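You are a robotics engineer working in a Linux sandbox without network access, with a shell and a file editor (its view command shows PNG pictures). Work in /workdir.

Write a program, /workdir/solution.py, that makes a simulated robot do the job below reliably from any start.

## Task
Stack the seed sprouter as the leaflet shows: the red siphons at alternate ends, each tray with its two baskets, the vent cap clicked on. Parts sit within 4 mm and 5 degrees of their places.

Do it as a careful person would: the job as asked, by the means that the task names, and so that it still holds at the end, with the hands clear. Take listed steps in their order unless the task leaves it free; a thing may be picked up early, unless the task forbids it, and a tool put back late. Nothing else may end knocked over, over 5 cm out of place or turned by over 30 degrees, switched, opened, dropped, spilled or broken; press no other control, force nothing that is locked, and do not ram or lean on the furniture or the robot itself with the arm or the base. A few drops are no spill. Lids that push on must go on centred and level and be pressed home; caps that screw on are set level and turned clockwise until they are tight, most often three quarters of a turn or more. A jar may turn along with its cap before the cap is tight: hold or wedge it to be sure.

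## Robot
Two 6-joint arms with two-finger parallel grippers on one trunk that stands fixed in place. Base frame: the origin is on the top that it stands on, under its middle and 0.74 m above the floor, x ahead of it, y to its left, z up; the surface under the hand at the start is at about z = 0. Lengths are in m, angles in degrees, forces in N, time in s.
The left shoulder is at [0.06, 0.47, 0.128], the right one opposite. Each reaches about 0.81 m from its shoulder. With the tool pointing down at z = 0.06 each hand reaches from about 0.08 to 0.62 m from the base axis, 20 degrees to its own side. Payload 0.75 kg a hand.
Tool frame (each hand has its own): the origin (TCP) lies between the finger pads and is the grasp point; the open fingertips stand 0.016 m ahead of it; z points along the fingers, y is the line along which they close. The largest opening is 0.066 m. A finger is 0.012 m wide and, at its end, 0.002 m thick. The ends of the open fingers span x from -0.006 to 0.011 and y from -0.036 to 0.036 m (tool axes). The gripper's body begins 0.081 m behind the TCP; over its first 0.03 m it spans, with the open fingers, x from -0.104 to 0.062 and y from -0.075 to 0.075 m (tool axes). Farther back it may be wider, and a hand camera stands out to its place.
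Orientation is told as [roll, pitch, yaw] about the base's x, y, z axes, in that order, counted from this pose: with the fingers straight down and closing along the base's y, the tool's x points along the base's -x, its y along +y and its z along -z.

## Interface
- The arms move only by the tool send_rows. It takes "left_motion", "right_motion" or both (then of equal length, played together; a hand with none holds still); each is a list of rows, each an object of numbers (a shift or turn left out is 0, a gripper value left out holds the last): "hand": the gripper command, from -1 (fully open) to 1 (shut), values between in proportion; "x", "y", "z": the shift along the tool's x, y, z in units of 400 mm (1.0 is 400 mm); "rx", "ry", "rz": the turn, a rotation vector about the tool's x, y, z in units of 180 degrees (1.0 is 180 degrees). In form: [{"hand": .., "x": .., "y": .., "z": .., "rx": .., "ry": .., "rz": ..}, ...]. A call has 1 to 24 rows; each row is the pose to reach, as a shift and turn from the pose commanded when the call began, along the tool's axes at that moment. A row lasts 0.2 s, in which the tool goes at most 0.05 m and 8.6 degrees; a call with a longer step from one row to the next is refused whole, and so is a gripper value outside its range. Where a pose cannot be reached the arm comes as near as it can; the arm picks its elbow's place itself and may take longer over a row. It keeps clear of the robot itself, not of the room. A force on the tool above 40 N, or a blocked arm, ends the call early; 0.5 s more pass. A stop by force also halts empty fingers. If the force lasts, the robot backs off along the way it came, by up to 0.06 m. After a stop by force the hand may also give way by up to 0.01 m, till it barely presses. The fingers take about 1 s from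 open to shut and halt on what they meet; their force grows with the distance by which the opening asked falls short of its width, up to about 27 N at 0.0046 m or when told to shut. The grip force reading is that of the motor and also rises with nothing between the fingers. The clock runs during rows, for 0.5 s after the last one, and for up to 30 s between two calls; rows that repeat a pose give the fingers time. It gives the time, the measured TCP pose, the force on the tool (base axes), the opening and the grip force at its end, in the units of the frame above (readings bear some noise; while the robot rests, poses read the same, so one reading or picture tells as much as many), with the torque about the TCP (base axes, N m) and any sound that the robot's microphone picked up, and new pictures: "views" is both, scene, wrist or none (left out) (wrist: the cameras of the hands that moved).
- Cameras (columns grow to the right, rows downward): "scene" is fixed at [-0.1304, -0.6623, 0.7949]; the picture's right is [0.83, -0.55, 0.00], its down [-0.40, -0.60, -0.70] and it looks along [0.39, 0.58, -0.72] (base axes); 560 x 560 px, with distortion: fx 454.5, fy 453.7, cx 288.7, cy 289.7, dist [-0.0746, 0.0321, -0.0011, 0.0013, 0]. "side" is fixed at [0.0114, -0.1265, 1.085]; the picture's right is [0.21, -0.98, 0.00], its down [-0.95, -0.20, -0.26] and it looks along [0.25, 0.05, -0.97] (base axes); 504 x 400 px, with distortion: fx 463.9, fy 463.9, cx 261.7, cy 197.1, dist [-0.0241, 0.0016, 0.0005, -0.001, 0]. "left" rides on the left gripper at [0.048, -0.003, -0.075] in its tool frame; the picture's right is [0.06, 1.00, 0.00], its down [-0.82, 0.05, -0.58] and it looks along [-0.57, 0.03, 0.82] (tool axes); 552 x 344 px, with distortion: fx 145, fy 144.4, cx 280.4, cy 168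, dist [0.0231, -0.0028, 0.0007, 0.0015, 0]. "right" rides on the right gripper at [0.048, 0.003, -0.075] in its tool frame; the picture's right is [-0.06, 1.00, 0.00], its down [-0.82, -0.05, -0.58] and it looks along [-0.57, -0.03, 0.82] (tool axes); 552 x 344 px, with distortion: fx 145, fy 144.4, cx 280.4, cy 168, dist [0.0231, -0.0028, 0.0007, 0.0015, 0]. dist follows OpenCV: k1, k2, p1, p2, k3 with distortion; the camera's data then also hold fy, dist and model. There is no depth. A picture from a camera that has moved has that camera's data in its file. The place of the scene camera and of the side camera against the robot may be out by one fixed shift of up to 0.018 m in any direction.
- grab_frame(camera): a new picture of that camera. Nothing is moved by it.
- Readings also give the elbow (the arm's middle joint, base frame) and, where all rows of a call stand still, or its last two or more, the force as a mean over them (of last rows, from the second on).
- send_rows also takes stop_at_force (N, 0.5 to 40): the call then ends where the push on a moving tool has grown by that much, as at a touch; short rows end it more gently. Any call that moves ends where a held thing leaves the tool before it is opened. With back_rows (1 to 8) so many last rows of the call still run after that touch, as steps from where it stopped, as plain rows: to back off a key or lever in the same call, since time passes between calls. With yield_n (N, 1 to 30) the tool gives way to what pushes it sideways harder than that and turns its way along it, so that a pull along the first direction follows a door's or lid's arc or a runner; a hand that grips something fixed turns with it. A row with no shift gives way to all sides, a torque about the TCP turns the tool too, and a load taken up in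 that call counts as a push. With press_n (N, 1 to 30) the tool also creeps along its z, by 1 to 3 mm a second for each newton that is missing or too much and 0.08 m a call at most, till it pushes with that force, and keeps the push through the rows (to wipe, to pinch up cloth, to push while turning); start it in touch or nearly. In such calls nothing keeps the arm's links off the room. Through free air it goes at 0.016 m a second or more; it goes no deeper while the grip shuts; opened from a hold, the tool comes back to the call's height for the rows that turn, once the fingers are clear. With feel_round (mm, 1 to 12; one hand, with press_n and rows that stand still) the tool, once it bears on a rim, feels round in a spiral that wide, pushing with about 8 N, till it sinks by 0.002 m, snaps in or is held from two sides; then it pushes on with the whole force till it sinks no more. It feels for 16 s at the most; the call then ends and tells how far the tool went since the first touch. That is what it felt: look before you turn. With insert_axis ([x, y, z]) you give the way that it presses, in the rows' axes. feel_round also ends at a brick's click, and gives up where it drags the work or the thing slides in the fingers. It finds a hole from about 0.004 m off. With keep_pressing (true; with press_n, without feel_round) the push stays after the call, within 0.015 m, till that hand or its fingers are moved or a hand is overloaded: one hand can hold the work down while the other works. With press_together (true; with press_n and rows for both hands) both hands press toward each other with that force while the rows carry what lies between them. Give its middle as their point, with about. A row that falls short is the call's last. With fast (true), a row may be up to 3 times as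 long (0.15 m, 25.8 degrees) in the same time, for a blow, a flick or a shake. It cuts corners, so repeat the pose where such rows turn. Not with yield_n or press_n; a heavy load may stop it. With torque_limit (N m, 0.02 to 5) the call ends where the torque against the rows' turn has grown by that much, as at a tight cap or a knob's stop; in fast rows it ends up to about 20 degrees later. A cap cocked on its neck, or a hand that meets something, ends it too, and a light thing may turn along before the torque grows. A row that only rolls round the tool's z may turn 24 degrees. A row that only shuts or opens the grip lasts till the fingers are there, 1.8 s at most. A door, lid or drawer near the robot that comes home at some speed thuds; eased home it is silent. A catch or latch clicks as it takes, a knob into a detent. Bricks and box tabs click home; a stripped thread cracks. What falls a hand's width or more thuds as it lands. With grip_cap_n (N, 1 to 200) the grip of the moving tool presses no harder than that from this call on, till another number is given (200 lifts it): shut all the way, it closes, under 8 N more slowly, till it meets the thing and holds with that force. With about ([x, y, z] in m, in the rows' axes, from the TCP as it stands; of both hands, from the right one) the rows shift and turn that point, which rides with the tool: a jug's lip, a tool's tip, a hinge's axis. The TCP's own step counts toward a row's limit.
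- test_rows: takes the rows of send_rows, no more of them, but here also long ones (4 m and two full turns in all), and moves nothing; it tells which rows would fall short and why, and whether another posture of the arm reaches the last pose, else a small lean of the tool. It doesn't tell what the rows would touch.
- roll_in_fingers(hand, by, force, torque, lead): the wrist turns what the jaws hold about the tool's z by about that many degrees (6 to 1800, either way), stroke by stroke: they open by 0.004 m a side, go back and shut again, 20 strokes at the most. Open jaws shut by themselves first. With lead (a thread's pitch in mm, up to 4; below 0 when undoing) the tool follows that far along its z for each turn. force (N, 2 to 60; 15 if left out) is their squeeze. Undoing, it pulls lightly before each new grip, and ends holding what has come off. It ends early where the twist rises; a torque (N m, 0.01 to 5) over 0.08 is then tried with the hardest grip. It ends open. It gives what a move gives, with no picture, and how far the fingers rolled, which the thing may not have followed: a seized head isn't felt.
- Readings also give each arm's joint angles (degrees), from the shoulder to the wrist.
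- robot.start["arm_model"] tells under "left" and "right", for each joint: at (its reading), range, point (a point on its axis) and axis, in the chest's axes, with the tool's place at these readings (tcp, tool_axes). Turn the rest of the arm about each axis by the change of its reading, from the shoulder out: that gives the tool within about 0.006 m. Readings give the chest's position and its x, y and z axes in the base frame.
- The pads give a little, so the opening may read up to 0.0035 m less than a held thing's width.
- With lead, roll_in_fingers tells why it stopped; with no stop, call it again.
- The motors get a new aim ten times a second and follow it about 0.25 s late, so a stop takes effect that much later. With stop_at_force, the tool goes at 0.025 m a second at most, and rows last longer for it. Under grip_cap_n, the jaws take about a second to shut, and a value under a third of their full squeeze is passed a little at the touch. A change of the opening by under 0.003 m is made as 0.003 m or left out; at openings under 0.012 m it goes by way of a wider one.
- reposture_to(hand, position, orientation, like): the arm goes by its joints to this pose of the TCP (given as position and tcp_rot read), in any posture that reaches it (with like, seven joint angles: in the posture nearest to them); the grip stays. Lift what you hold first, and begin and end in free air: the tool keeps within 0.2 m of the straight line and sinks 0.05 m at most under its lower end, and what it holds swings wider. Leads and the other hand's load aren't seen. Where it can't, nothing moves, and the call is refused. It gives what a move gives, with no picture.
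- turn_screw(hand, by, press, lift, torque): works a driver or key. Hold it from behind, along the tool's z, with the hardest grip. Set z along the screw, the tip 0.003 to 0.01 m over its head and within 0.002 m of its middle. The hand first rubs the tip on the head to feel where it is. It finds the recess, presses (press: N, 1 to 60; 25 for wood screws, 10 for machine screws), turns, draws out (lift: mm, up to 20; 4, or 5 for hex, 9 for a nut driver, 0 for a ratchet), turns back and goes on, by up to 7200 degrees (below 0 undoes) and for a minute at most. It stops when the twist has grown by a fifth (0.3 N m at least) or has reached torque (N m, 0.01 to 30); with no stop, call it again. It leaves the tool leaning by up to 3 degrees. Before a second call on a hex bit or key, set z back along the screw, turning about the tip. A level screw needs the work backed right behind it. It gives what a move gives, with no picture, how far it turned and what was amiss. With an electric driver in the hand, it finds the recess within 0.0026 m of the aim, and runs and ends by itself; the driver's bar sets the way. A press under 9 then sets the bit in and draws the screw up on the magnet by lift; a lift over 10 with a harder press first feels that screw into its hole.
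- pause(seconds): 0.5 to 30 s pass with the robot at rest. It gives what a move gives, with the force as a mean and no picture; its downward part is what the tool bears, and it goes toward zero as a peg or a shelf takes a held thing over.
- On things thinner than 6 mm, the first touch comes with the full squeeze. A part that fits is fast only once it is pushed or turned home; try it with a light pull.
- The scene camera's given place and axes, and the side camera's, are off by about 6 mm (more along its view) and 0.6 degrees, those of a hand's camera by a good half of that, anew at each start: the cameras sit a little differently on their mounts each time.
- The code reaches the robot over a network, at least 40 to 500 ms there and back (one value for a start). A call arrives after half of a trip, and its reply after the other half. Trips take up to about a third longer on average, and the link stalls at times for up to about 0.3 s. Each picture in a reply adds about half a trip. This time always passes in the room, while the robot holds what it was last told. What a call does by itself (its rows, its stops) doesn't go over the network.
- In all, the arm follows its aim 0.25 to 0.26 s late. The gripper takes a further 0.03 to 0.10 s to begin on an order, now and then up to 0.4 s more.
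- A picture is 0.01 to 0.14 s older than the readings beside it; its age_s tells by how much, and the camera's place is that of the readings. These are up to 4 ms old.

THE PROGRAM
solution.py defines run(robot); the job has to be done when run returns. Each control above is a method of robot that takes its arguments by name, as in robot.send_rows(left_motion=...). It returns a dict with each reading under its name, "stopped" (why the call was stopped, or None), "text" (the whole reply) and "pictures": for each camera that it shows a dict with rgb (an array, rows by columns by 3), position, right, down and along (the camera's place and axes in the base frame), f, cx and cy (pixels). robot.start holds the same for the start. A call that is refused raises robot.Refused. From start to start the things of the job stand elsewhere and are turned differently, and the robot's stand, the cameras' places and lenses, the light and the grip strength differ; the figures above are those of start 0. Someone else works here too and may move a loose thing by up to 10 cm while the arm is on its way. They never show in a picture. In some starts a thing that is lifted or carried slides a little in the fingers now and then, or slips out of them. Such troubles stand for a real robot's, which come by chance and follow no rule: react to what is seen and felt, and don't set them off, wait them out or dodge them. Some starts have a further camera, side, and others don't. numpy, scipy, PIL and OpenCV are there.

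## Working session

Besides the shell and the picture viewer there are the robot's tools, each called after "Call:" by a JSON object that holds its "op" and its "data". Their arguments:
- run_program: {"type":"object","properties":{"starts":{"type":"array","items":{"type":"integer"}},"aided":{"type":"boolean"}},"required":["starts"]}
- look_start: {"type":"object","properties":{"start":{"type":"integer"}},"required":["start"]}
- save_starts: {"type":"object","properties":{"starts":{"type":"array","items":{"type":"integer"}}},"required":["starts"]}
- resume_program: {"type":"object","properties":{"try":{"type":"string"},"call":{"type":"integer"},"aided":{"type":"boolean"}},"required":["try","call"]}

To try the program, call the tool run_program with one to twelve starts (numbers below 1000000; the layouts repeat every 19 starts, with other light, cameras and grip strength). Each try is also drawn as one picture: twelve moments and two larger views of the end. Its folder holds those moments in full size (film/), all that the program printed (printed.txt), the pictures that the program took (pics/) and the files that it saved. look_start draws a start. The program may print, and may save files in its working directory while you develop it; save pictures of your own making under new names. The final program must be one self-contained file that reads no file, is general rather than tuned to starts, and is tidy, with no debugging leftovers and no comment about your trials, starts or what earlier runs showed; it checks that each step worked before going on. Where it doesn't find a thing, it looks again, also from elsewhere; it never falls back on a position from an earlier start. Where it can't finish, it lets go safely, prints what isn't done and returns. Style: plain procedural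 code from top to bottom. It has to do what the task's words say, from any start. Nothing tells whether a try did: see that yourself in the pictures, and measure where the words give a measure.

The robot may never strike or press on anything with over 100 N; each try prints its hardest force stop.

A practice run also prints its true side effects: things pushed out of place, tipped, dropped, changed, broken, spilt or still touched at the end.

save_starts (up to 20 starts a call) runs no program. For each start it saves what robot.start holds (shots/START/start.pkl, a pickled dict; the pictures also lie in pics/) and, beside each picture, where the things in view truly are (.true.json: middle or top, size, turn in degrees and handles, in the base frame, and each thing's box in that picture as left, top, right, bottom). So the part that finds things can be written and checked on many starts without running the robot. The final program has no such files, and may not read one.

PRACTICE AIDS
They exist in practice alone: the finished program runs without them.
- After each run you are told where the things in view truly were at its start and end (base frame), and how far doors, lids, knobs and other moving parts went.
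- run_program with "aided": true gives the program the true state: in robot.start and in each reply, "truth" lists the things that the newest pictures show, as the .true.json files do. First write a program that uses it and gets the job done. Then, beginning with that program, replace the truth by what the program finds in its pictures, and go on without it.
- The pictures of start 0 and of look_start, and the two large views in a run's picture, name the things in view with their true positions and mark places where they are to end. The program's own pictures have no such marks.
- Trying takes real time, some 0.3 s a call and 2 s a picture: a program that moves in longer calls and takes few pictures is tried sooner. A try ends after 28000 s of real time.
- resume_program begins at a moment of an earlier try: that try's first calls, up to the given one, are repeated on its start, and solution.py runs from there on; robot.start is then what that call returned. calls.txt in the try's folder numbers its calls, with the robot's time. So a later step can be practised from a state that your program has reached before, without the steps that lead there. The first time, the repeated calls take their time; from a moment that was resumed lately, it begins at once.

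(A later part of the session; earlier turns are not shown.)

View /workdir/tmp/a.png

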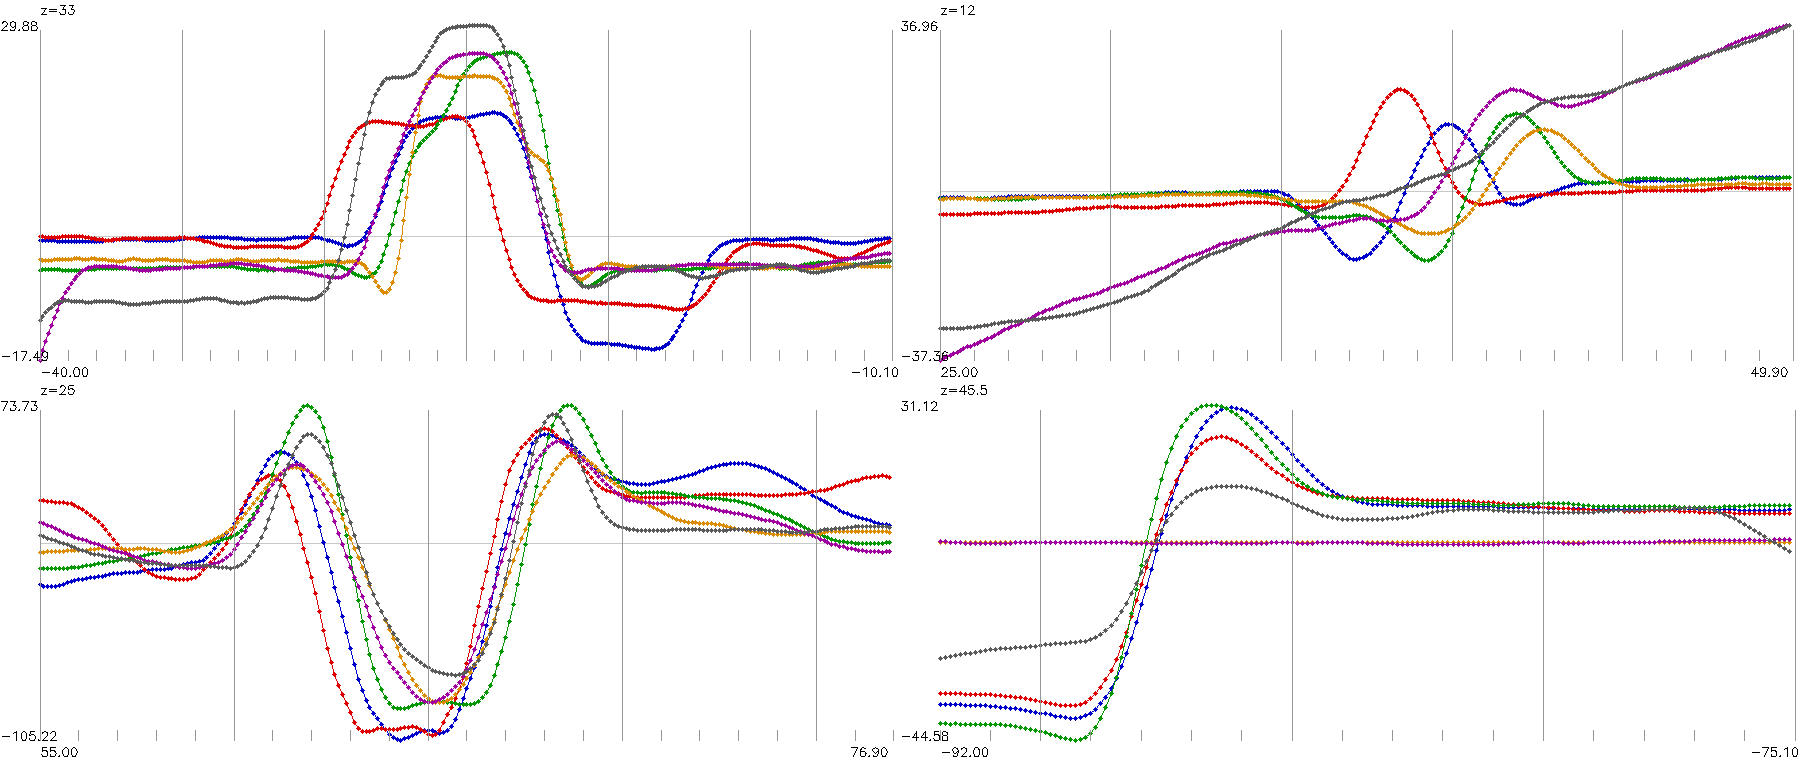

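View /workdir/tmp/b.png

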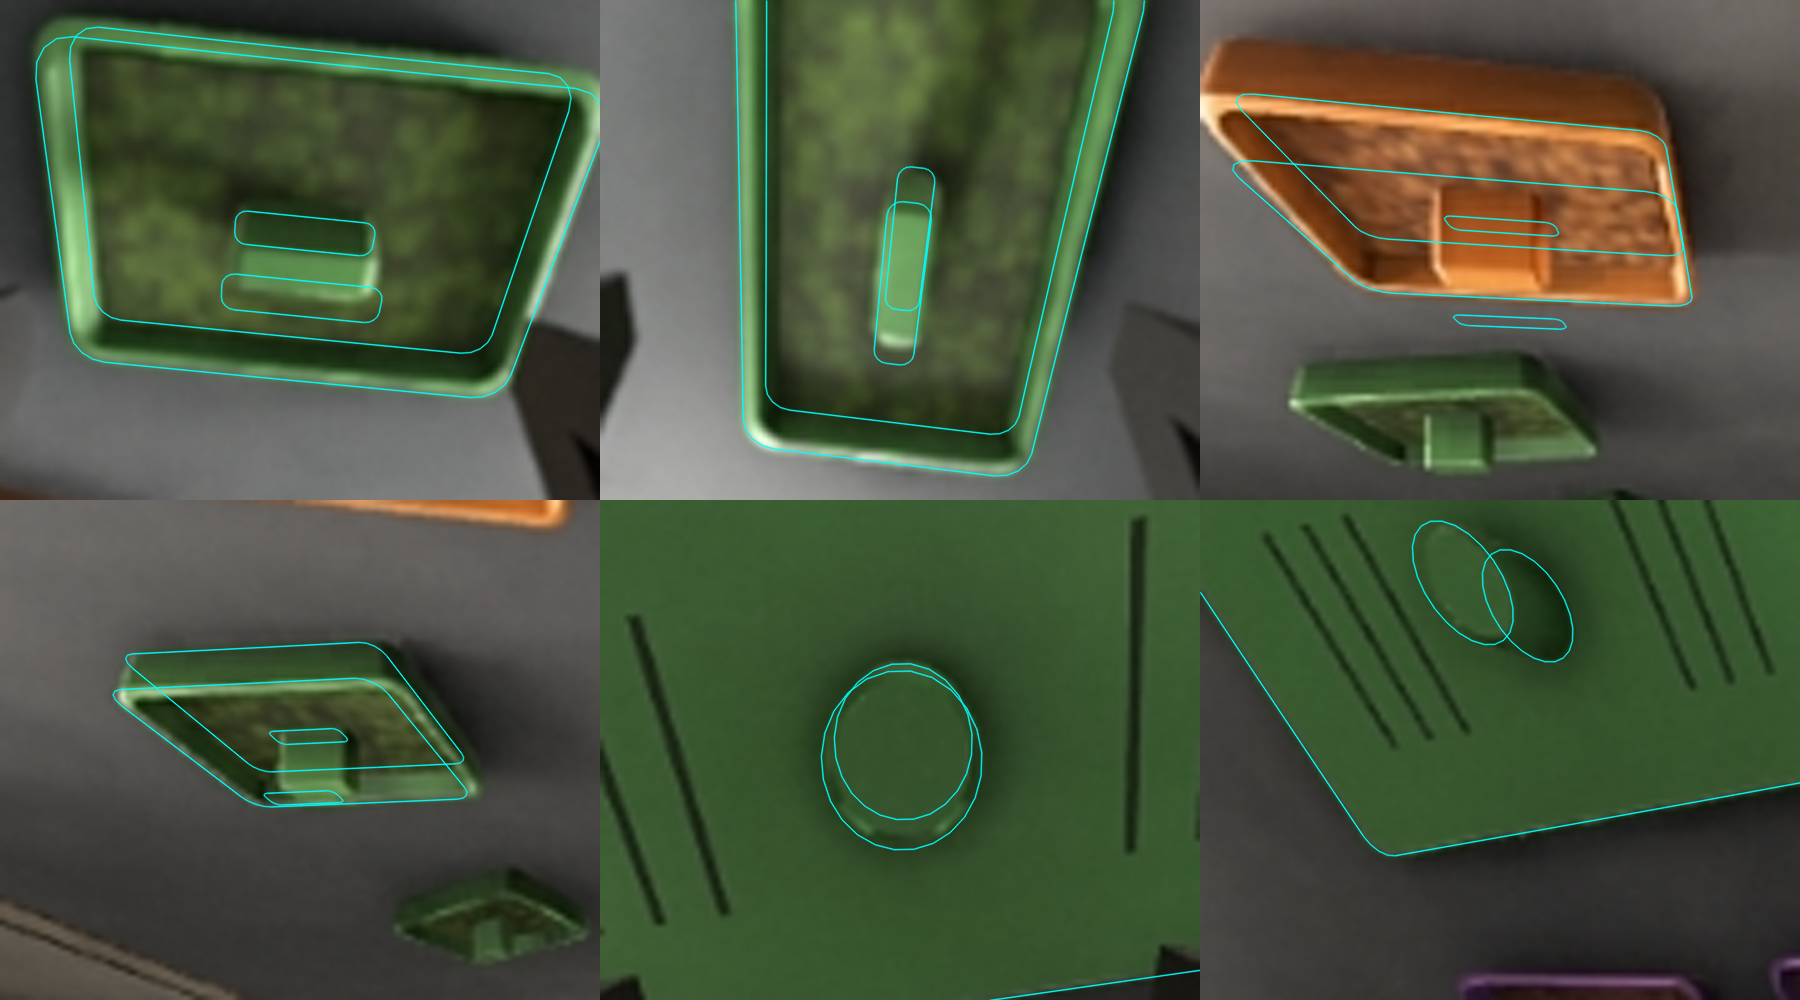

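```bash
cd /workdir && ls && cat base0.py && cat kin0.py && cat vis0.py
```

```text
a5.py
ba.py
ba2.py
ba3.py
base0.py
dump.py
ex1.py
ex2.py
ex3.py
ex4.py
ex5.py
g1.py
g2.py
g3.py
g4.py
g5.py
g6.py
kin0.py
lib0.py
mont.py
pics
plot0.py
runs
shots
solution.py
start0
tmp
vis0.py
import numpy as np, pickle, os, time, sys
from scipy.spatial.transform import Rotation as Rot
R0=np.diag([-1.,1,-1])
def rmat(rpy): return Rot.from_euler('xyz',rpy,degrees=True).as_matrix()@R0
def rpy(R): return Rot.from_matrix(R@R0).as_euler('xyz',degrees=True)
CMD={}; LAST={}; LOG=[]
def note(r,tag=''):
    LAST.update(r); LOG.append((tag,r,{k:(v[0].copy(),v[1].copy()) for k,v in CMD.items()}))
def meas(h,r=None):
    r=r or LAST
    return np.array(r[h+'_position']),rmat(r[h+'_tcp_rot'])
def init(robot):
    for h in ('left','right'): CMD[h]=meas(h,robot.start)
    note(robot.start,'start')
def go(robot,h,p,R,grip=None,views='none',step=0.04,ang=7.5,hold=2,tag='',**kw):
    p=np.array(p,float)
    while True:
        p0,Rc=CMD[h]
        d=Rc.T@(p-p0); w=Rot.from_matrix(Rc.T@R).as_rotvec()
        n=max(1,int(np.ceil(max(np.linalg.norm(d)/step,np.degrees(np.linalg.norm(w))/ang))))
        m=min(n,24-hold); rows=[]
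        for i in list(range(1,m+1))+[m]*(hold if m==n else 0):
            s=i/n; a=d*s/0.4; b=w*s/np.pi
            row=dict(x=a[0],y=a[1],z=a[2],rx=b[0],ry=b[1],rz=b[2])
            if grip is not None: row['hand']=grip
            rows.append({k:float(v) for k,v in row.items()})
        r=robot.send_rows(**{h+'_motion':rows},views=views if m==n else 'none',**kw)
        CMD[h]=(p0+Rc@d*m/n,Rc@Rot.from_rotvec(w*m/n).as_matrix())
        note(r,tag)
        if m==n or r['stopped']: break
    pm,Rm=meas(h)
    print(tag,h,'t',r['t'],'cmd',np.round(CMD[h][0],4),np.round(rpy(CMD[h][1]),1),'err',np.round((pm-CMD[h][0])*1e3,1),np.round(Rot.from_matrix(Rm@CMD[h][1].T).as_rotvec(degrees=True),1),'F',r[h+'_force'],'w',r[h+'_width'],r['stopped'])
    return r
def save():
    pickle.dump(LOG,open('log.pkl','wb'))
import builtins
def print(*a,**k):
    with open('dbg.txt','a') as f: builtins.print(*a,file=f,**k)
def settle(robot,h,p,R,n=4,tol=0.001,**kw):
    p=np.array(p,float)
    for i in range(n):
        pm,Rm=meas(h)
        if np.linalg.norm(pm-p)<tol: break
        go(robot,h,CMD[h][0]+(p-pm),R@Rm.T@CMD[h][1],hold=0,tag='settle')
def snap(robot,cam,tag):
    r=robot.grab_frame(camera=cam); LOG.append((tag,{**LAST,**r},{k:(v[0].copy(),v[1].copy()) for k,v in CMD.items()})); return r
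def grip(robot,h,g,tag='grip',**kw):
    r=robot.send_rows(**{h+'_motion':[{'hand':g}]},**kw); note(r,tag); print(tag,r[h+'_width'],r[h+'_gripper_force'],r[h+'_force'],r['stopped']); return r
import numpy as np
from scipy.spatial.transform import Rotation as Rot
J6=[0,1,3,4,5,6]
class Arm:
    def __init__(s,start,h):
        m=start['arm_model'][h]
        s.q0=np.radians(np.array(m['at'])[J6]); s.pt=np.array(m['point'])[J6]+start['chest position']
        s.ax=np.array(m['axis'])[J6]; s.ax/=np.linalg.norm(s.ax,axis=1)[:,None]
        s.p=np.array(m['tcp'])+start['chest position']; s.R=Rot.from_matrix(np.array(m['tool_axes']).T).as_matrix()
        s.rng=np.radians(np.array(m['range'])[J6])
    def fk(s,q,jac=False):
        R=np.eye(3); t=np.zeros(3); A=[];P=[]
        for i in range(6):
            A.append(R@s.ax[i]); P.append(R@s.pt[i]+t)
            Ri=Rot.from_rotvec(s.ax[i]*(q[i]-s.q0[i])).as_matrix()
            t=t+R@(s.pt[i]-Ri@s.pt[i]); R=R@Ri
        p=R@s.p+t; R=R@s.R
        if jac:
            A=np.array(A); return p,R,np.vstack([np.cross(A,p-np.array(P)).T,A.T])
        return p,R
    def ik(s,p,R,q):
        q=q.copy()
        for _ in range(30):
            a,b,J=s.fk(q,True); e=np.r_[p-a,Rot.from_matrix(R@b.T).as_rotvec()]
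            d=np.linalg.solve(J.T@J+1e-6*np.eye(6),J.T@e); q+=d*min(1,0.4/max(1e-9,abs(d).max()))
            if abs(d).max()<1e-6: break
        return q
import numpy as np, cv2, pickle
from scipy.spatial import ConvexHull
from scipy.spatial.transform import Rotation as Rot
def pose(p=(0,0,0),R=np.eye(3)):
    T=np.eye(4); T[:3,:3]=R; T[:3,3]=p; return T
def flat(x,y,yaw,z=0): return pose((x,y,z),Rot.from_euler('z',yaw,degrees=True).as_matrix())
def app(T,P): return P@T[:3,:3].T+T[:3,3]
inv=np.linalg.inv
def cam_pose(c): return pose(c['position'],Rot.from_matrix(np.array([c['right'],c['down'],c['along']]).T).as_matrix())
def pix(c,Q):
    z=np.maximum(Q[...,2],1e-4); x=np.clip(Q[...,0]/z,-3,3); y=np.clip(Q[...,1]/z,-3,3)
    k1,k2,p1,p2,k3=c['dist']; r2=np.minimum(x*x+y*y,7); g=1+r2*(k1+r2*(k2+r2*k3))
    return np.stack([c['f']*(x*g+2*p1*x*y+p2*(r2+2*x*x))+c['cx'],c['fy']*(y*g+p1*(r2+2*y*y)+2*p2*x*y)+c['cy']],-1)
def rays(c,uv):
    K=np.array([[c['f'],0,c['cx']],[0,c['fy'],c['cy']],[0,0,1.]])
    n=cv2.undistortPointsIter(np.asarray(uv,float).reshape(-1,1,2),K,np.array(c['dist'],float),None,None,(3,30,1e-9)).reshape(-1,2)
    return np.c_[n,np.ones(len(n))]
def ring(lx,ly,r,z,x=0,n=4):
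    a=np.linspace(0,np.pi/2,n+1); o=[]
    for k,(sx,sy) in enumerate(((1,1),(-1,1),(-1,-1),(1,-1))):
        b=a+k*np.pi/2; o.append(np.c_[x+sx*(lx/2-r)+r*np.cos(b),sy*(ly/2-r)+r*np.sin(b),np.full(n+1,z)])
    return np.vstack(o)*1e-3
def disc(d,z,x=0,n=24):
    a=np.arange(n)*2*np.pi/n; return np.c_[x+d/2*np.cos(a),d/2*np.sin(a),np.full(n,z)]*1e-3
def solid(*rings):
    V=np.vstack(rings); H=ConvexHull(V); E=[]
    for f,(s,nb) in enumerate(zip(H.simplices,H.neighbors)):
        for k in range(3):
            if nb[k]>f and H.equations[f,:3]@H.equations[nb[k],:3]<1-1e-7: E.append((s[(k+1)%3],s[(k+2)%3],f,nb[k]))
    return dict(V=V,F=H.equations,E=np.array(E),mid=V[H.vertices].mean(0))
def outline(S,eye,step):
    front=S['F'][:,:3]@eye+S['F'][:,3]>0; E=S['E'][front[S['E'][:,2]]!=front[S['E'][:,3]]]
    A=S['V'][E[:,0]]; D=S['V'][E[:,1]]-A; L=np.linalg.norm(D,axis=1); end=np.cumsum(L)
    s=np.arange(step/2,end[-1],step); k=np.searchsorted(end,s)
    P=A[k]+D[k]*(1-(end[k]-s)/L[k])[:,None]; N=np.cross(D[k],P-eye); N/=np.linalg.norm(N,axis=1)[:,None]
    N*=np.sign(((P-S['mid'])*N).sum(1))[:,None]
    return P,N,D[k]/L[k][:,None]
def crosses(S,eye,P):
    a=S['F'][:,:3]@eye+S['F'][:,3]; b=(P-eye)@S['F'][:,:3].T
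    with np.errstate(divide='ignore',invalid='ignore'): t=-a/b
    t0=np.where(b<0,t,-np.inf).max(1); t1=np.where(b>0,t,np.inf).min(1)
    return (t0<t1)&(t1>0),t0
def twist(d): return pose(d[:3],Rot.from_rotvec(d[3:]).as_matrix())
def sample(img,uv): return cv2.remap(img,uv[...,0].astype(np.float32),uv[...,1].astype(np.float32),cv2.INTER_LINEAR,borderMode=cv2.BORDER_REPLICATE)
def draw(im,c,T,P,col,sc=1,closed=True,off=(0,0)):
    P=np.vstack([np.linspace(P[i],P[(i+1)%len(P)],8) for i in range(len(P) if closed else len(P)-1)])
    Q=app(T,P); u=((pix(c,Q)-off+0.5)*sc-0.5)
    cv2.polylines(im,[np.round(u[Q[:,2]>0.01]*16).astype(np.int32)],False,col,1,cv2.LINE_AA,4)
```

```bash
cd /workdir && cat lib0.py g1.py ba.py ba3.py dump.py mont.py plot0.py; ls runs; cat ex5.py
```

```text
import numpy as np, cv2, pickle, json
def load(i):
    return pickle.load(open(f'shots/{i}/start.pkl','rb'))
def truth(i):
    out={}
    for c in ['side','scene','left','right']:
        try: t=json.load(open(f'shots/{i}/pics/000_{c}.true.json'))['things']
        except FileNotFoundError: continue
        for x in t: out.setdefault((x['name'],tuple(x['centre'])),x)
    return list(out.values())
def proj(cam,P):
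    P=np.asarray(P,float); d=P-np.array(cam['position'])
    z=d@np.array(cam['along']); x=d@np.array(cam['right'])/z; y=d@np.array(cam['down'])/z
    k1,k2,p1,p2,k3=cam['dist']; r2=x*x+y*y; g=1+k1*r2+k2*r2*r2+k3*r2**3
    xd=x*g+2*p1*x*y+p2*(r2+2*x*x); yd=y*g+p1*(r2+2*y*y)+2*p2*x*y
    return np.stack([cam['f']*xd+cam['cx'],cam['fy']*yd+cam['cy']],-1)
from vis0 import *
from scipy.optimize import least_squares
np.set_printoptions(precision=2,suppress=True,linewidth=200)
def fmask(c,shape,w):
    m=np.zeros(shape[:2],np.uint8); k=(0.066-w)/0.066
    l=np.array([[233+k*45,130],[238+k*45,150],[165+k*90,344],[0,344],[0,140],[140+k*60,145]]); r=np.array([[328-k*45,136],[322-k*45,156],[390-k*90,344],[552,344],[552,160],[410-k*60,156]])
    cv2.fillPoly(m,[l.astype(np.int32),r.astype(np.int32)],1); return cv2.dilate(m,np.ones((15,15),np.uint8))
def fit(c,score,parts,T,mask,reach=(25,14,8,4,3,2,2),sig=np.r_[.02,.02,.02,.1,.1,.1]):
    T0=T.copy(); x=np.zeros(6)
    for L in reach:
        eye=inv(T)[:3,3]; PP=[];NN=[];DD=[]
        for S in parts:
            P,N,D=outline(S,eye,0.0015); ok=np.ones(len(P),bool)
            for O in parts:
                if O is not S: ok&=~crosses(O,eye,P+N*0.002)[0]
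            PP.append(P[ok]);NN.append(N[ok]);DD.append(D[ok])
        P=np.vstack(PP);N=np.vstack(NN);D=np.vstack(DD)
        u=pix(c,app(T,P)); t=pix(c,app(T,P+D*1e-4))-u; n=np.c_[t[:,1],-t[:,0]]; n/=np.linalg.norm(n,axis=1)[:,None]+1e-12
        n*=np.sign(((pix(c,app(T,P+N*1e-4))-u)*n).sum(1))[:,None]
        ok=(u[:,0]>3)&(u[:,0]<548)&(u[:,1]>3)&(u[:,1]<340); P,u,n=P[ok],u[ok],n[ok]
        s=np.arange(-L-1,L+1.01,0.5); uv=u[:,None]+s[:,None]*n[:,None]; pr=sample(score,uv); g=pr[:,:-2]-pr[:,2:]
        g[sample(mask.astype(np.float32),uv)[:,1:-1]>0]=0
        k=(g*np.exp(-.5*(s[1:-1]/L)**2))[:,1:-1].argmax(1)+1; i=np.arange(len(k)); a,b,cc=g[i,k-1],g[i,k],g[i,k+1]
        off=s[1:-1][k]+0.5*np.clip(0.5*(a-cc)/(a-2*b+cc-1e-9),-1,1)
        ok=(b>0.25*np.median(b[b>0]))&(sample(mask.astype(np.float32),u[:,None])[:,0]==0); P,tg,n=P[ok],(u+off[:,None]*n)[ok],n[ok]
        f=lambda x:np.r_[((pix(c,app(T0@twist(x),P))-tg)*n).sum(1),x/sig*0.5]
        r=least_squares(f,x,loss='cauchy',f_scale=max(0.4,L/8),x_scale=sig); x=r.x; T=T0@twist(x)
    return T,r.fun[:-6]
def scores(rgb):
    f=cv2.GaussianBlur(rgb.astype(np.float32),(0,0),0.6); R,G,B=f[...,0],f[...,1],f[...,2]
    return dict(bright=f.mean(2),green=G-(R+B)/2,red=R-G,orange=R-B,purple=(R+B)/2-G)
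def rect(c,T,x0,x1,y0,y1,z,res=0.2):
    X,Y=np.meshgrid(np.arange(x0,x1,res),np.arange(y1,y0,-res)); P=np.stack([X,Y,0*X+z],-1)*1e-3
    u=pix(c,app(T,P)).astype(np.float32); return cv2.remap(c['rgb'][...,::-1].copy(),u[...,0],u[...,1],cv2.INTER_CUBIC)
from g1 import *
from kin0 import *; import base0, sys
SH={'dish':(lambda d:[ring(d[0],d[1],d[2],d[3]),ring(d[0],d[1],d[2],d[3]-.5)],[176,92,5,52],[2,2,3,.3]),
 'tray':(lambda d:[ring(d[0],d[1],d[2],d[3]),ring(d[0],d[1],d[2],d[4]),ring(d[5],d[6],3,0)],[176,92,5,46,5,168,84],[.1,.3,3,.3,2,3,3]),
 'lid':(lambda d:[ring(d[0],d[1],d[2],d[3]),ring(d[0],d[1],d[2],d[4]),ring(168,84,3,0)],[176,92,5,8,5],[.3,.3,3,3,1]),
 'basket':(lambda d:[ring(d[0],d[1],d[2],d[3]),ring(d[4],d[5],d[2],0)],[55,83,5,14,54,82],[.3,.3,3,5,4,4]),
 'siphon':(lambda d:[disc(d[0],0),disc(d[1],d[2]),disc(d[3],d[4])],[19,18.5,25,14,29],[.3,2,3,3,.3]),
 'vent':(lambda d:[disc(d[0],0),disc(d[1],d[2])],[32,31,21],[.5,2,.3])}
def kind(n): return [k for k in SH if k in n][0]
def chan(n): return 'red' if 'siphon' in n else 'green' if 'lid' in n else n.split()[0] if 'basket' in n else 'bright'
def outline2(S,eye,step):
    front=S['F'][:,:3]@eye+S['F'][:,3]>0; E=S['E'][front[S['E'][:,2]]!=front[S['E'][:,3]]]
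    A=S['V'][E[:,0]]; D=S['V'][E[:,1]]-A; L=np.linalg.norm(D,axis=1); end=np.cumsum(L)
    s=np.arange(step/2,end[-1],step); k=np.searchsorted(end,s); return E[k,0],E[k,1],(1-(end[k]-s)/L[k])[:,None]
def corr(c,score,S,T,mask,L,occ):
    eye=inv(T)[:3,3]; P,N,D=outline(S,eye,0.002); a,b,w=outline2(S,eye,0.002)
    Q=app(T,P); u=pix(c,Q); t=pix(c,app(T,P+D*1e-4))-u; n=np.c_[t[:,1],-t[:,0]]; n/=np.linalg.norm(n,axis=1)[:,None]+1e-12
    n*=np.sign(((pix(c,app(T,P+N*1e-4))-u)*n).sum(1))[:,None]
    ok=(u[:,0]>3)&(u[:,0]<548)&(u[:,1]>3)&(u[:,1]<340)&(Q[:,2]>0.02)&(np.linalg.norm(Q,axis=1)<0.36)
    for O,To in occ:
        for k in (0,0.004): ok&=~crosses(O,inv(To)[:3,3],app(inv(To)@T,P+N*k))[0]
    if ok.sum()<8: return None
    u,n,a,b,w=u[ok],n[ok],a[ok],b[ok],w[ok]
    s=np.arange(-L-1,L+1.01,0.25); uv=u[:,None]+s[:,None]*n[:,None]; pr=sample(score,uv); g=pr[:,:-4]-pr[:,4:]; s=s[2:-2]
    k=(g*np.exp(-.5*(s/L)**2))[:,2:-2].argmax(1)+2; i=np.arange(len(k)); A,B,C=g[i,k-2],g[i,k],g[i,k+2]
    off=s[k]+0.5*np.clip(0.5*(A-C)/(A-2*B+C-1e-9),-1,1)
    ok=(B>max(4,0.3*np.percentile(B,70)))&(sample(mask.astype(np.float32),u[:,None])[:,0]==0)
    return (a[ok],b[ok],w[ok],(u+off[:,None]*n)[ok],n[ok]) if ok.sum()>=8 else None
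def bundle(views,things,dims=None,reach=(12,8,5,3,2,2,1.5,1.5),free=True):
    dims=dims or {k:np.array(v[1],float) for k,v in SH.items()}; nv=len(views); X=[np.array([t['centre'][0],t['centre'][1],t['yaw']],float) for t in things]; X0=[x.copy() for x in X]
    o=nv*6; oi=[o+3*i for i in range(len(X))]; o+=3*len(X); di={}
    for k in SH: di[k]=o; o+=len(dims[k])
    bi={k:o+i for i,k in enumerate(('bright','green','red','orange','purple'))}; o+=5; bias={k:0. for k in bi}
    for L in reach:
        sol={k:solid(*SH[k][0](dims[k])) for k in SH}; sol2=dict(sol,dish=solid(ring(176,92,5,52),ring(200,116,12,8),ring(200,116,12,0)))
        Vd={k:[np.vstack(SH[k][0](dims[k]+0.01*e)) for e in np.eye(len(dims[k]))] for k in SH}
        Hs=np.zeros((o,o)); g=np.zeros(o); st={}
        for iv,v in enumerate(views):
            c=v['c']; Ci=inv(v['C']); Ts=[Ci@flat(*x) for x in X]; v['res']=[]
            for it,t in enumerate(things):
                k=kind(t['name']); ch=chan(t['name'])
                if np.linalg.norm(Ts[it][:3,3])>0.42: continue
                m=corr(c,v['s'][ch],sol[k],Ts[it],v['m'],L,[(sol2[kind(things[j]['name'])],Ts[j]) for j in range(len(X)) if j!=it and np.linalg.norm(X[j][:2]-X[it][:2])<0.25])
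                if m is None: continue
                a,b,w,tg,n=m; f=lambda T,V:((pix(c,app(T,V[a]*(1-w)+V[b]*w))-tg)*n).sum(1)
                V=sol[k]['V']; r=f(Ts[it],V); J=[(f(inv(twist(e*1e-5))@Ts[it],V)-r)/1e-5 for e in np.eye(6)]+[(f(Ci@flat(*(X[it]+e*1e-5)),V)-r)/1e-5 for e in np.eye(3)]+[(f(Ts[it],W)-r)/0.01 for W in Vd[k]]+[r*0+1]
                r=r+bias[ch]; J=np.array(J).T; idx=np.r_[iv*6+np.arange(6),oi[it]+np.arange(3),di[k]+np.arange(len(dims[k])),bi[ch]]; W=1/(1+(r/max(.3,L/6))**2)/0.5**2
                Hs[np.ix_(idx,idx)]+=J.T@(J*W[:,None]); g[idx]+=J.T@(W*r); st.setdefault(k,[]).append(r); v['res'].append(r)
            Hs[iv*6:iv*6+6,iv*6:iv*6+6]+=np.diag(1/np.r_[[.01]*3,[.05]*3]**2)
        for i in range(len(X)):
            s=1/np.array([.0003,.0003,.3])**2; Hs[oi[i]:oi[i]+3,oi[i]:oi[i]+3]+=np.diag(s); g[oi[i]:oi[i]+3]+=s*(X[i]-X0[i])
        for k in SH:
            s=1/np.array(SH[k][2])**2*(1 if L<4 and free else 1e6); j=slice(di[k],di[k]+len(s)); Hs[j,j]+=np.diag(s)
            if L<4 and free: g[j]+=s*(dims[k]-SH[k][1])
        for k in bi: Hs[bi[k],bi[k]]+=1e1 if L<4 else 1e9
        d=-np.linalg.solve(Hs,g); Cv=inv(Hs)
        for iv,v in enumerate(views): v['C']=v['C']@twist(d[iv*6:iv*6+6]); v['sd']=np.sqrt(np.diag(Cv)[iv*6:iv*6+6])
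        for i in range(len(X)): X[i]+=d[oi[i]:oi[i]+3]
        for k in SH: dims[k]=dims[k]+d[di[k]:di[k]+len(dims[k])]
        for k in bi: bias[k]+=d[bi[k]]
    for k in st: r=np.concatenate(st[k]); print(k,dims[k],len(r),np.percentile(abs(r),[50,85]))
    print({k:round(v,2) for k,v in bias.items()}); return X,dims
if __name__=='__main__':
  DATA={}
  for s,E0 in ((0,dict(left=[-3,-1,6,-3.3,3,1.3],right=[5,-2.5,-2.5,-.8,0,1.5])),(10,dict(left=[2.5,-5,-4,1,-1,-.7],right=[-3,3.5,.4,1.4,-1.7,-5.2]))):
    L=pickle.load(open(f'runs/007_start{s}/log.pkl','rb')); TT=[t for t in L[0][1]['truth'] if 'leaf' not in t['name']]; views=[]
    for h in ('left','right'):
        A=Arm(L[0][1],h); e=np.array(E0[h])
        for i,(tag,r,_) in enumerate(L):
            if tag not in ('loc'+h,'down'+h,'glob'+h) or (s==10 and i>99) or h not in r['pictures']: continue
            c=r['pictures'][h]; C=cam_pose(c); H=pose(*base0.meas(h,r)); Ht=pose(H[:3,3]+e[:3]*1e-3,Rot.from_rotvec(e[3:],degrees=True).as_matrix()@H[:3,:3])
            q=A.ik(H[:3,3],H[:3,:3],np.radians(np.array(r[h+'_joint angles'])[J6])); qp=np.radians(np.array(L[i-1][1][h+'_joint angles'])[J6])
            views.append(dict(c=c,C=Ht@inv(H)@C,M=inv(H)@C,H=H,s=scores(c['rgb']),m=fmask(c,c['rgb'].shape,r[h+'_width']),tag=tag,h=h,q=q,dq=q-qp,A=A))
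    bundle(views,TT,reach=(14,10,8,6,5,3,2,2,1.5,1.5))
    DATA[s]=[{k:v[k] for k in v if k not in ('c','s','m')} for v in views]
  pickle.dump(DATA,open('tmp/cal.pkl','wb'))
from ba import *
D=pickle.load(open('tmp/cal.pkl','rb'))
def frames(A,q):
    R=np.eye(3); t=np.zeros(3); o=[]
    for i in range(6):
        p=R@A.pt[i]+t; ax=R@A.ax[i]; Ri=Rot.from_rotvec(A.ax[i]*(q[i]-A.q0[i])).as_matrix(); t=t+R@(A.pt[i]-Ri@A.pt[i]); R=R@Ri; o.append((p,ax,R.copy()))
    return o,R@A.p+t,R@A.R
def feats(v):
    F,p,R=frames(v['A'],v['q']); G={k:[] for k in ('off','tilt','base','tool','grav','back','sin','shift')}
    rot=lambda a,c:np.r_[np.cross(a,p-c)*1e3,np.degrees(a)]*np.pi/180
    for j,(c,ax,Rj) in enumerate(F):
        G['off'].append(rot(ax,c)); G['back'].append(rot(ax,c)*np.clip(v['dq'][j]/0.01,-1,1))
        G['sin']+=[rot(ax,c)*np.sin(v['q'][j]),rot(ax,c)*np.cos(v['q'][j])]
        for k in range(3): G['tilt'].append(rot(Rj[:,k],c)); G['shift'].append(np.r_[Rj[:,k],0,0,0])
        G['grav'].append(rot(ax,c)*np.cross((F[4][0]*0.5+p*0.5)-c,[0,0,-1])@np.eye(6)*(np.cross((F[4][0]*0.5+p*0.5)-c,[0,0,-1])@ax)/0.4 if False else rot(ax,c)*(np.cross((F[4][0]*0.5+p*0.5)-c,[0,0,-1])@ax)/0.4)
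    for k in range(3): G['base']+=[rot(np.eye(3)[k],F[0][0]),np.eye(6)[k]]; G['tool'].append(np.r_[R[:,k],0,0,0])
    return {k:np.array(x).T for k,x in G.items()}
sets=[]
for s in D:
  for h in ('left','right'):
    V=[v for v in D[s] if v['h']==h and np.percentile(abs(np.concatenate(v['res'])),85)<0.9 and np.degrees(v['sd'][3:].max())<0.2]
    Y=[]
    for v in V:
        H=v['H']; Ht=v['C']@inv(v['M']); Y.append(np.r_[(Ht[:3,3]-H[:3,3])*1e3,Rot.from_matrix(Ht[:3,:3]@H[:3,:3].T).as_rotvec(degrees=True)])
    sets.append((V,[feats(v) for v in V],np.array(Y)))
keys=list(sets[0][1][0])
def nll(x,show=False):
    sg=np.exp(x); tot=0
    for V,F,Y in sets:
        Ph={k:np.vstack([f[k] for f in F]) for k in keys}
        K=sum(Ph[k]@Ph[k].T*sg[i]**2 for i,k in enumerate(keys))+np.diag(np.tile(np.repeat(sg[-2:],3),len(V))**2)
        y=Y.ravel(); Ki=inv(K); tot+=y@Ki@y/2+np.linalg.slogdet(K)[1]/2
        if show:
            a=Ki@y; e=np.array([np.linalg.solve(Ki[6*i:6*i+6,6*i:6*i+6],a[6*i:6*i+6]) for i in range(len(V))]); g=np.array([v['tag'][0]=='g' for v in V])
            print(len(V),'loo loc',e[~g].std(0),'glob',e[g].std(0) if g.any() else '','raw',Y[g].std(0) if g.any() else '')
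            for k in ('back','grav','off'): print('  ',k,Ph[k].T@a*sg[keys.index(k)]**2)
    return tot
from scipy.optimize import minimize
r=minimize(nll,np.log([1,1,.5,2,.5,.1,.3,1,.4,.1]),method='L-BFGS-B',options=dict(maxiter=25),bounds=[(-5,3)]*10); print(dict(zip(keys+['np','nr'],np.exp(r.x).round(2).tolist()))); nll(r.x,True)
import sys,pickle,cv2,numpy as np
# dump.py run cols scale crop cam tagprefixes...
run,cols,sc,crop,cam=sys.argv[1],int(sys.argv[2]),float(sys.argv[3]),sys.argv[4],sys.argv[5]
L=pickle.load(open(run+'/log.pkl','rb')); ims=[]
for i,(tag,r,c) in enumerate(L):
    if (tag in sys.argv[6:] or str(i) in sys.argv[6:]) and cam in r['pictures']:
        im=r['pictures'][cam]['rgb'][...,::-1]
        if crop!='-':
            x0,y0,x1,y1=map(int,crop.split(',')); im=im[y0:y1,x0:x1]
        im=cv2.resize(im,None,fx=sc,fy=sc,interpolation=cv2.INTER_CUBIC); cv2.putText(im,f'{i} {tag}',(5,15),0,0.5,(0,255,255)); ims.append(im)
while len(ims)%cols: ims.append(ims[0]*0)
cv2.imwrite('tmp/a.png',np.vstack([np.hstack(ims[i:i+cols]) for i in range(0,len(ims),cols)]))
import sys, cv2, numpy as np
# mont.py out cols scale crop(x0,y0,x1,y1 or -) files...
out,cols,sc,crop=sys.argv[1],int(sys.argv[2]),float(sys.argv[3]),sys.argv[4]
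ims=[]
for f in sys.argv[5:]:
    im=cv2.imread(f)
    if crop!='-':
        x0,y0,x1,y1=map(int,crop.split(',')); im=im[y0:y1,x0:x1]
    ims.append(cv2.resize(im,None,fx=sc,fy=sc,interpolation=cv2.INTER_CUBIC if sc>=1 else cv2.INTER_AREA))
H=max(i.shape[0] for i in ims); W=max(i.shape[1] for i in ims)
ims=[cv2.copyMakeBorder(i,0,H-i.shape[0],0,W-i.shape[1],cv2.BORDER_CONSTANT) for i in ims]
while len(ims)%cols: ims.append(ims[0]*0)
cv2.imwrite(out,np.vstack([np.hstack(ims[i:i+cols]) for i in range(0,len(ims),cols)]))
import numpy as np, cv2
def panel(series,w=420,h=300,title='',line=True):
    im=np.full((h,w,3),255,np.uint8)
    X=np.concatenate([np.asarray(s[0],float) for s in series]); Y=np.concatenate([np.asarray(s[1],float) for s in series])
    x0,x1,y0,y1=X.min(),X.max()+1e-9,Y.min(),Y.max()+1e-9
    f=lambda x,y:(int(40+(x-x0)/(x1-x0)*(w-50)),int(h-20-(y-y0)/(y1-y0)*(h-45)))
    cols=[(200,0,0),(0,0,220),(0,150,0),(0,140,220),(160,0,160),(90,90,90)]
    if y0<0<y1: cv2.line(im,f(x0,0),f(x1,0),(200,200,200))
    if x0<0<x1: cv2.line(im,f(0,y0),f(0,y1),(200,200,200))
    for k,(x,y) in enumerate(series):
        P=[f(a,b) for a,b in zip(x,y)]
        for i,p in enumerate(P):
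            cv2.circle(im,p,2,cols[k%6],-1)
            if line and i: cv2.line(im,P[i-1],p,cols[k%6])
    for t,p in ((title,(40,14)),(f'{y1:.2f}',(0,30)),(f'{y0:.2f}',(0,h-20)),(f'{x0:.2f}',(40,h-4)),(f'{x1:.2f}',(w-50,h-4))): cv2.putText(im,t,p,0,0.42,(0,0,0))
    return im
def grid(ims,c,out='tmp/a.png'):
    ims=list(ims)
    while len(ims)%c: ims.append(ims[0]*0+255)
    cv2.imwrite(out,np.vstack([np.hstack(ims[i:i+c]) for i in range(0,len(ims),c)]))
002_start9
004_start0
005_start0
005_start1
006_start0
007_start0
007_start10
008_start8
def qgo(robot,A,Q,n=1,hold=1,tag='',**kw):
    for h in Q:
        p,R=A[h].fk(Q[h]); p0,Rc=CMD[h]
        d=Rc.T@(p-p0)/0.4; w=Rot.from_matrix(Rc.T@R).as_rotvec()/np.pi
        kw[h+'_motion']=[dict(zip(['x','y','z','rx','ry','rz'],map(float,np.r_[d,w]*min(1,i/n)))) for i in range(1,n+hold+1)]
        CMD[h]=(p,R)
    r=robot.send_rows(**kw); note(r,tag); return r
def run(robot):
    init(robot)
    A={h:Arm(robot.start,h) for h in CMD}
    Q={}
    for h,p in (('left',[0.28,0.1,0.15]),('right',[0.25,-0.25,0.15])):
        r=robot.reposture_to(hand=h,position=p,orientation=[0,0,0]); CMD[h]=(np.array(p),rmat([0,0,0])); note(r,'rep')
        Q[h]=A[h].ik(*CMD[h],np.radians(np.array(r[h+'_joint angles'])[J6]))
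    def step(d,n,hold,tag,**kw):
        for h in Q: Q[h]=Q[h]+np.radians(d)
        qgo(robot,A,Q,n,hold,tag,**kw)
    step(np.ones(6)*2,2,1,'pre')
    for i in range(30): step(np.ones(6)*0.02,1,0,'s0.02')
    for i in range(30): step(np.ones(6)*0.08,1,0,'s0.08')
    for i in range(20): step(np.array([0,0,0.3,0,-0.3,0]),1,0,'only24')
    step(-np.ones(6)*3,2,1,'pre')
    for i in range(20): step(-np.array([.3,.1,.3,.3,-.3,.3]),8,0,'slow')
    for i in range(12): step(-np.array([.3,.1,.3,.3,-.3,.3])*0.5,1,12,'long')
    rng=np.random.default_rng(0)
    for i in range(70):
        for h,s in (('left',1),('right',-1)):
            while True:
                az=rng.uniform(0.5,1.0); r=rng.uniform(0.25,0.62); p=np.array([0.06+r*np.cos(az),s*(0.47-r*np.sin(az)),rng.uniform(0.13,0.25)])
                t=rng.uniform(0,30); R=rmat([0,-t,rng.uniform(-50,50)-s*20])
                q=A[h].ik(p,R,Q[h]); a,b=A[h].fk(q)
                if np.linalg.norm(a-p)<1e-4 and q[2]>0.35 and q[1]<1.1 and p[1]*s>0.12 and (h=='left' or p[0]<0.36) and q[4]>0.5: break
            go(robot,h,p,R,hold=1,tag='glob'+h)
    save()
```

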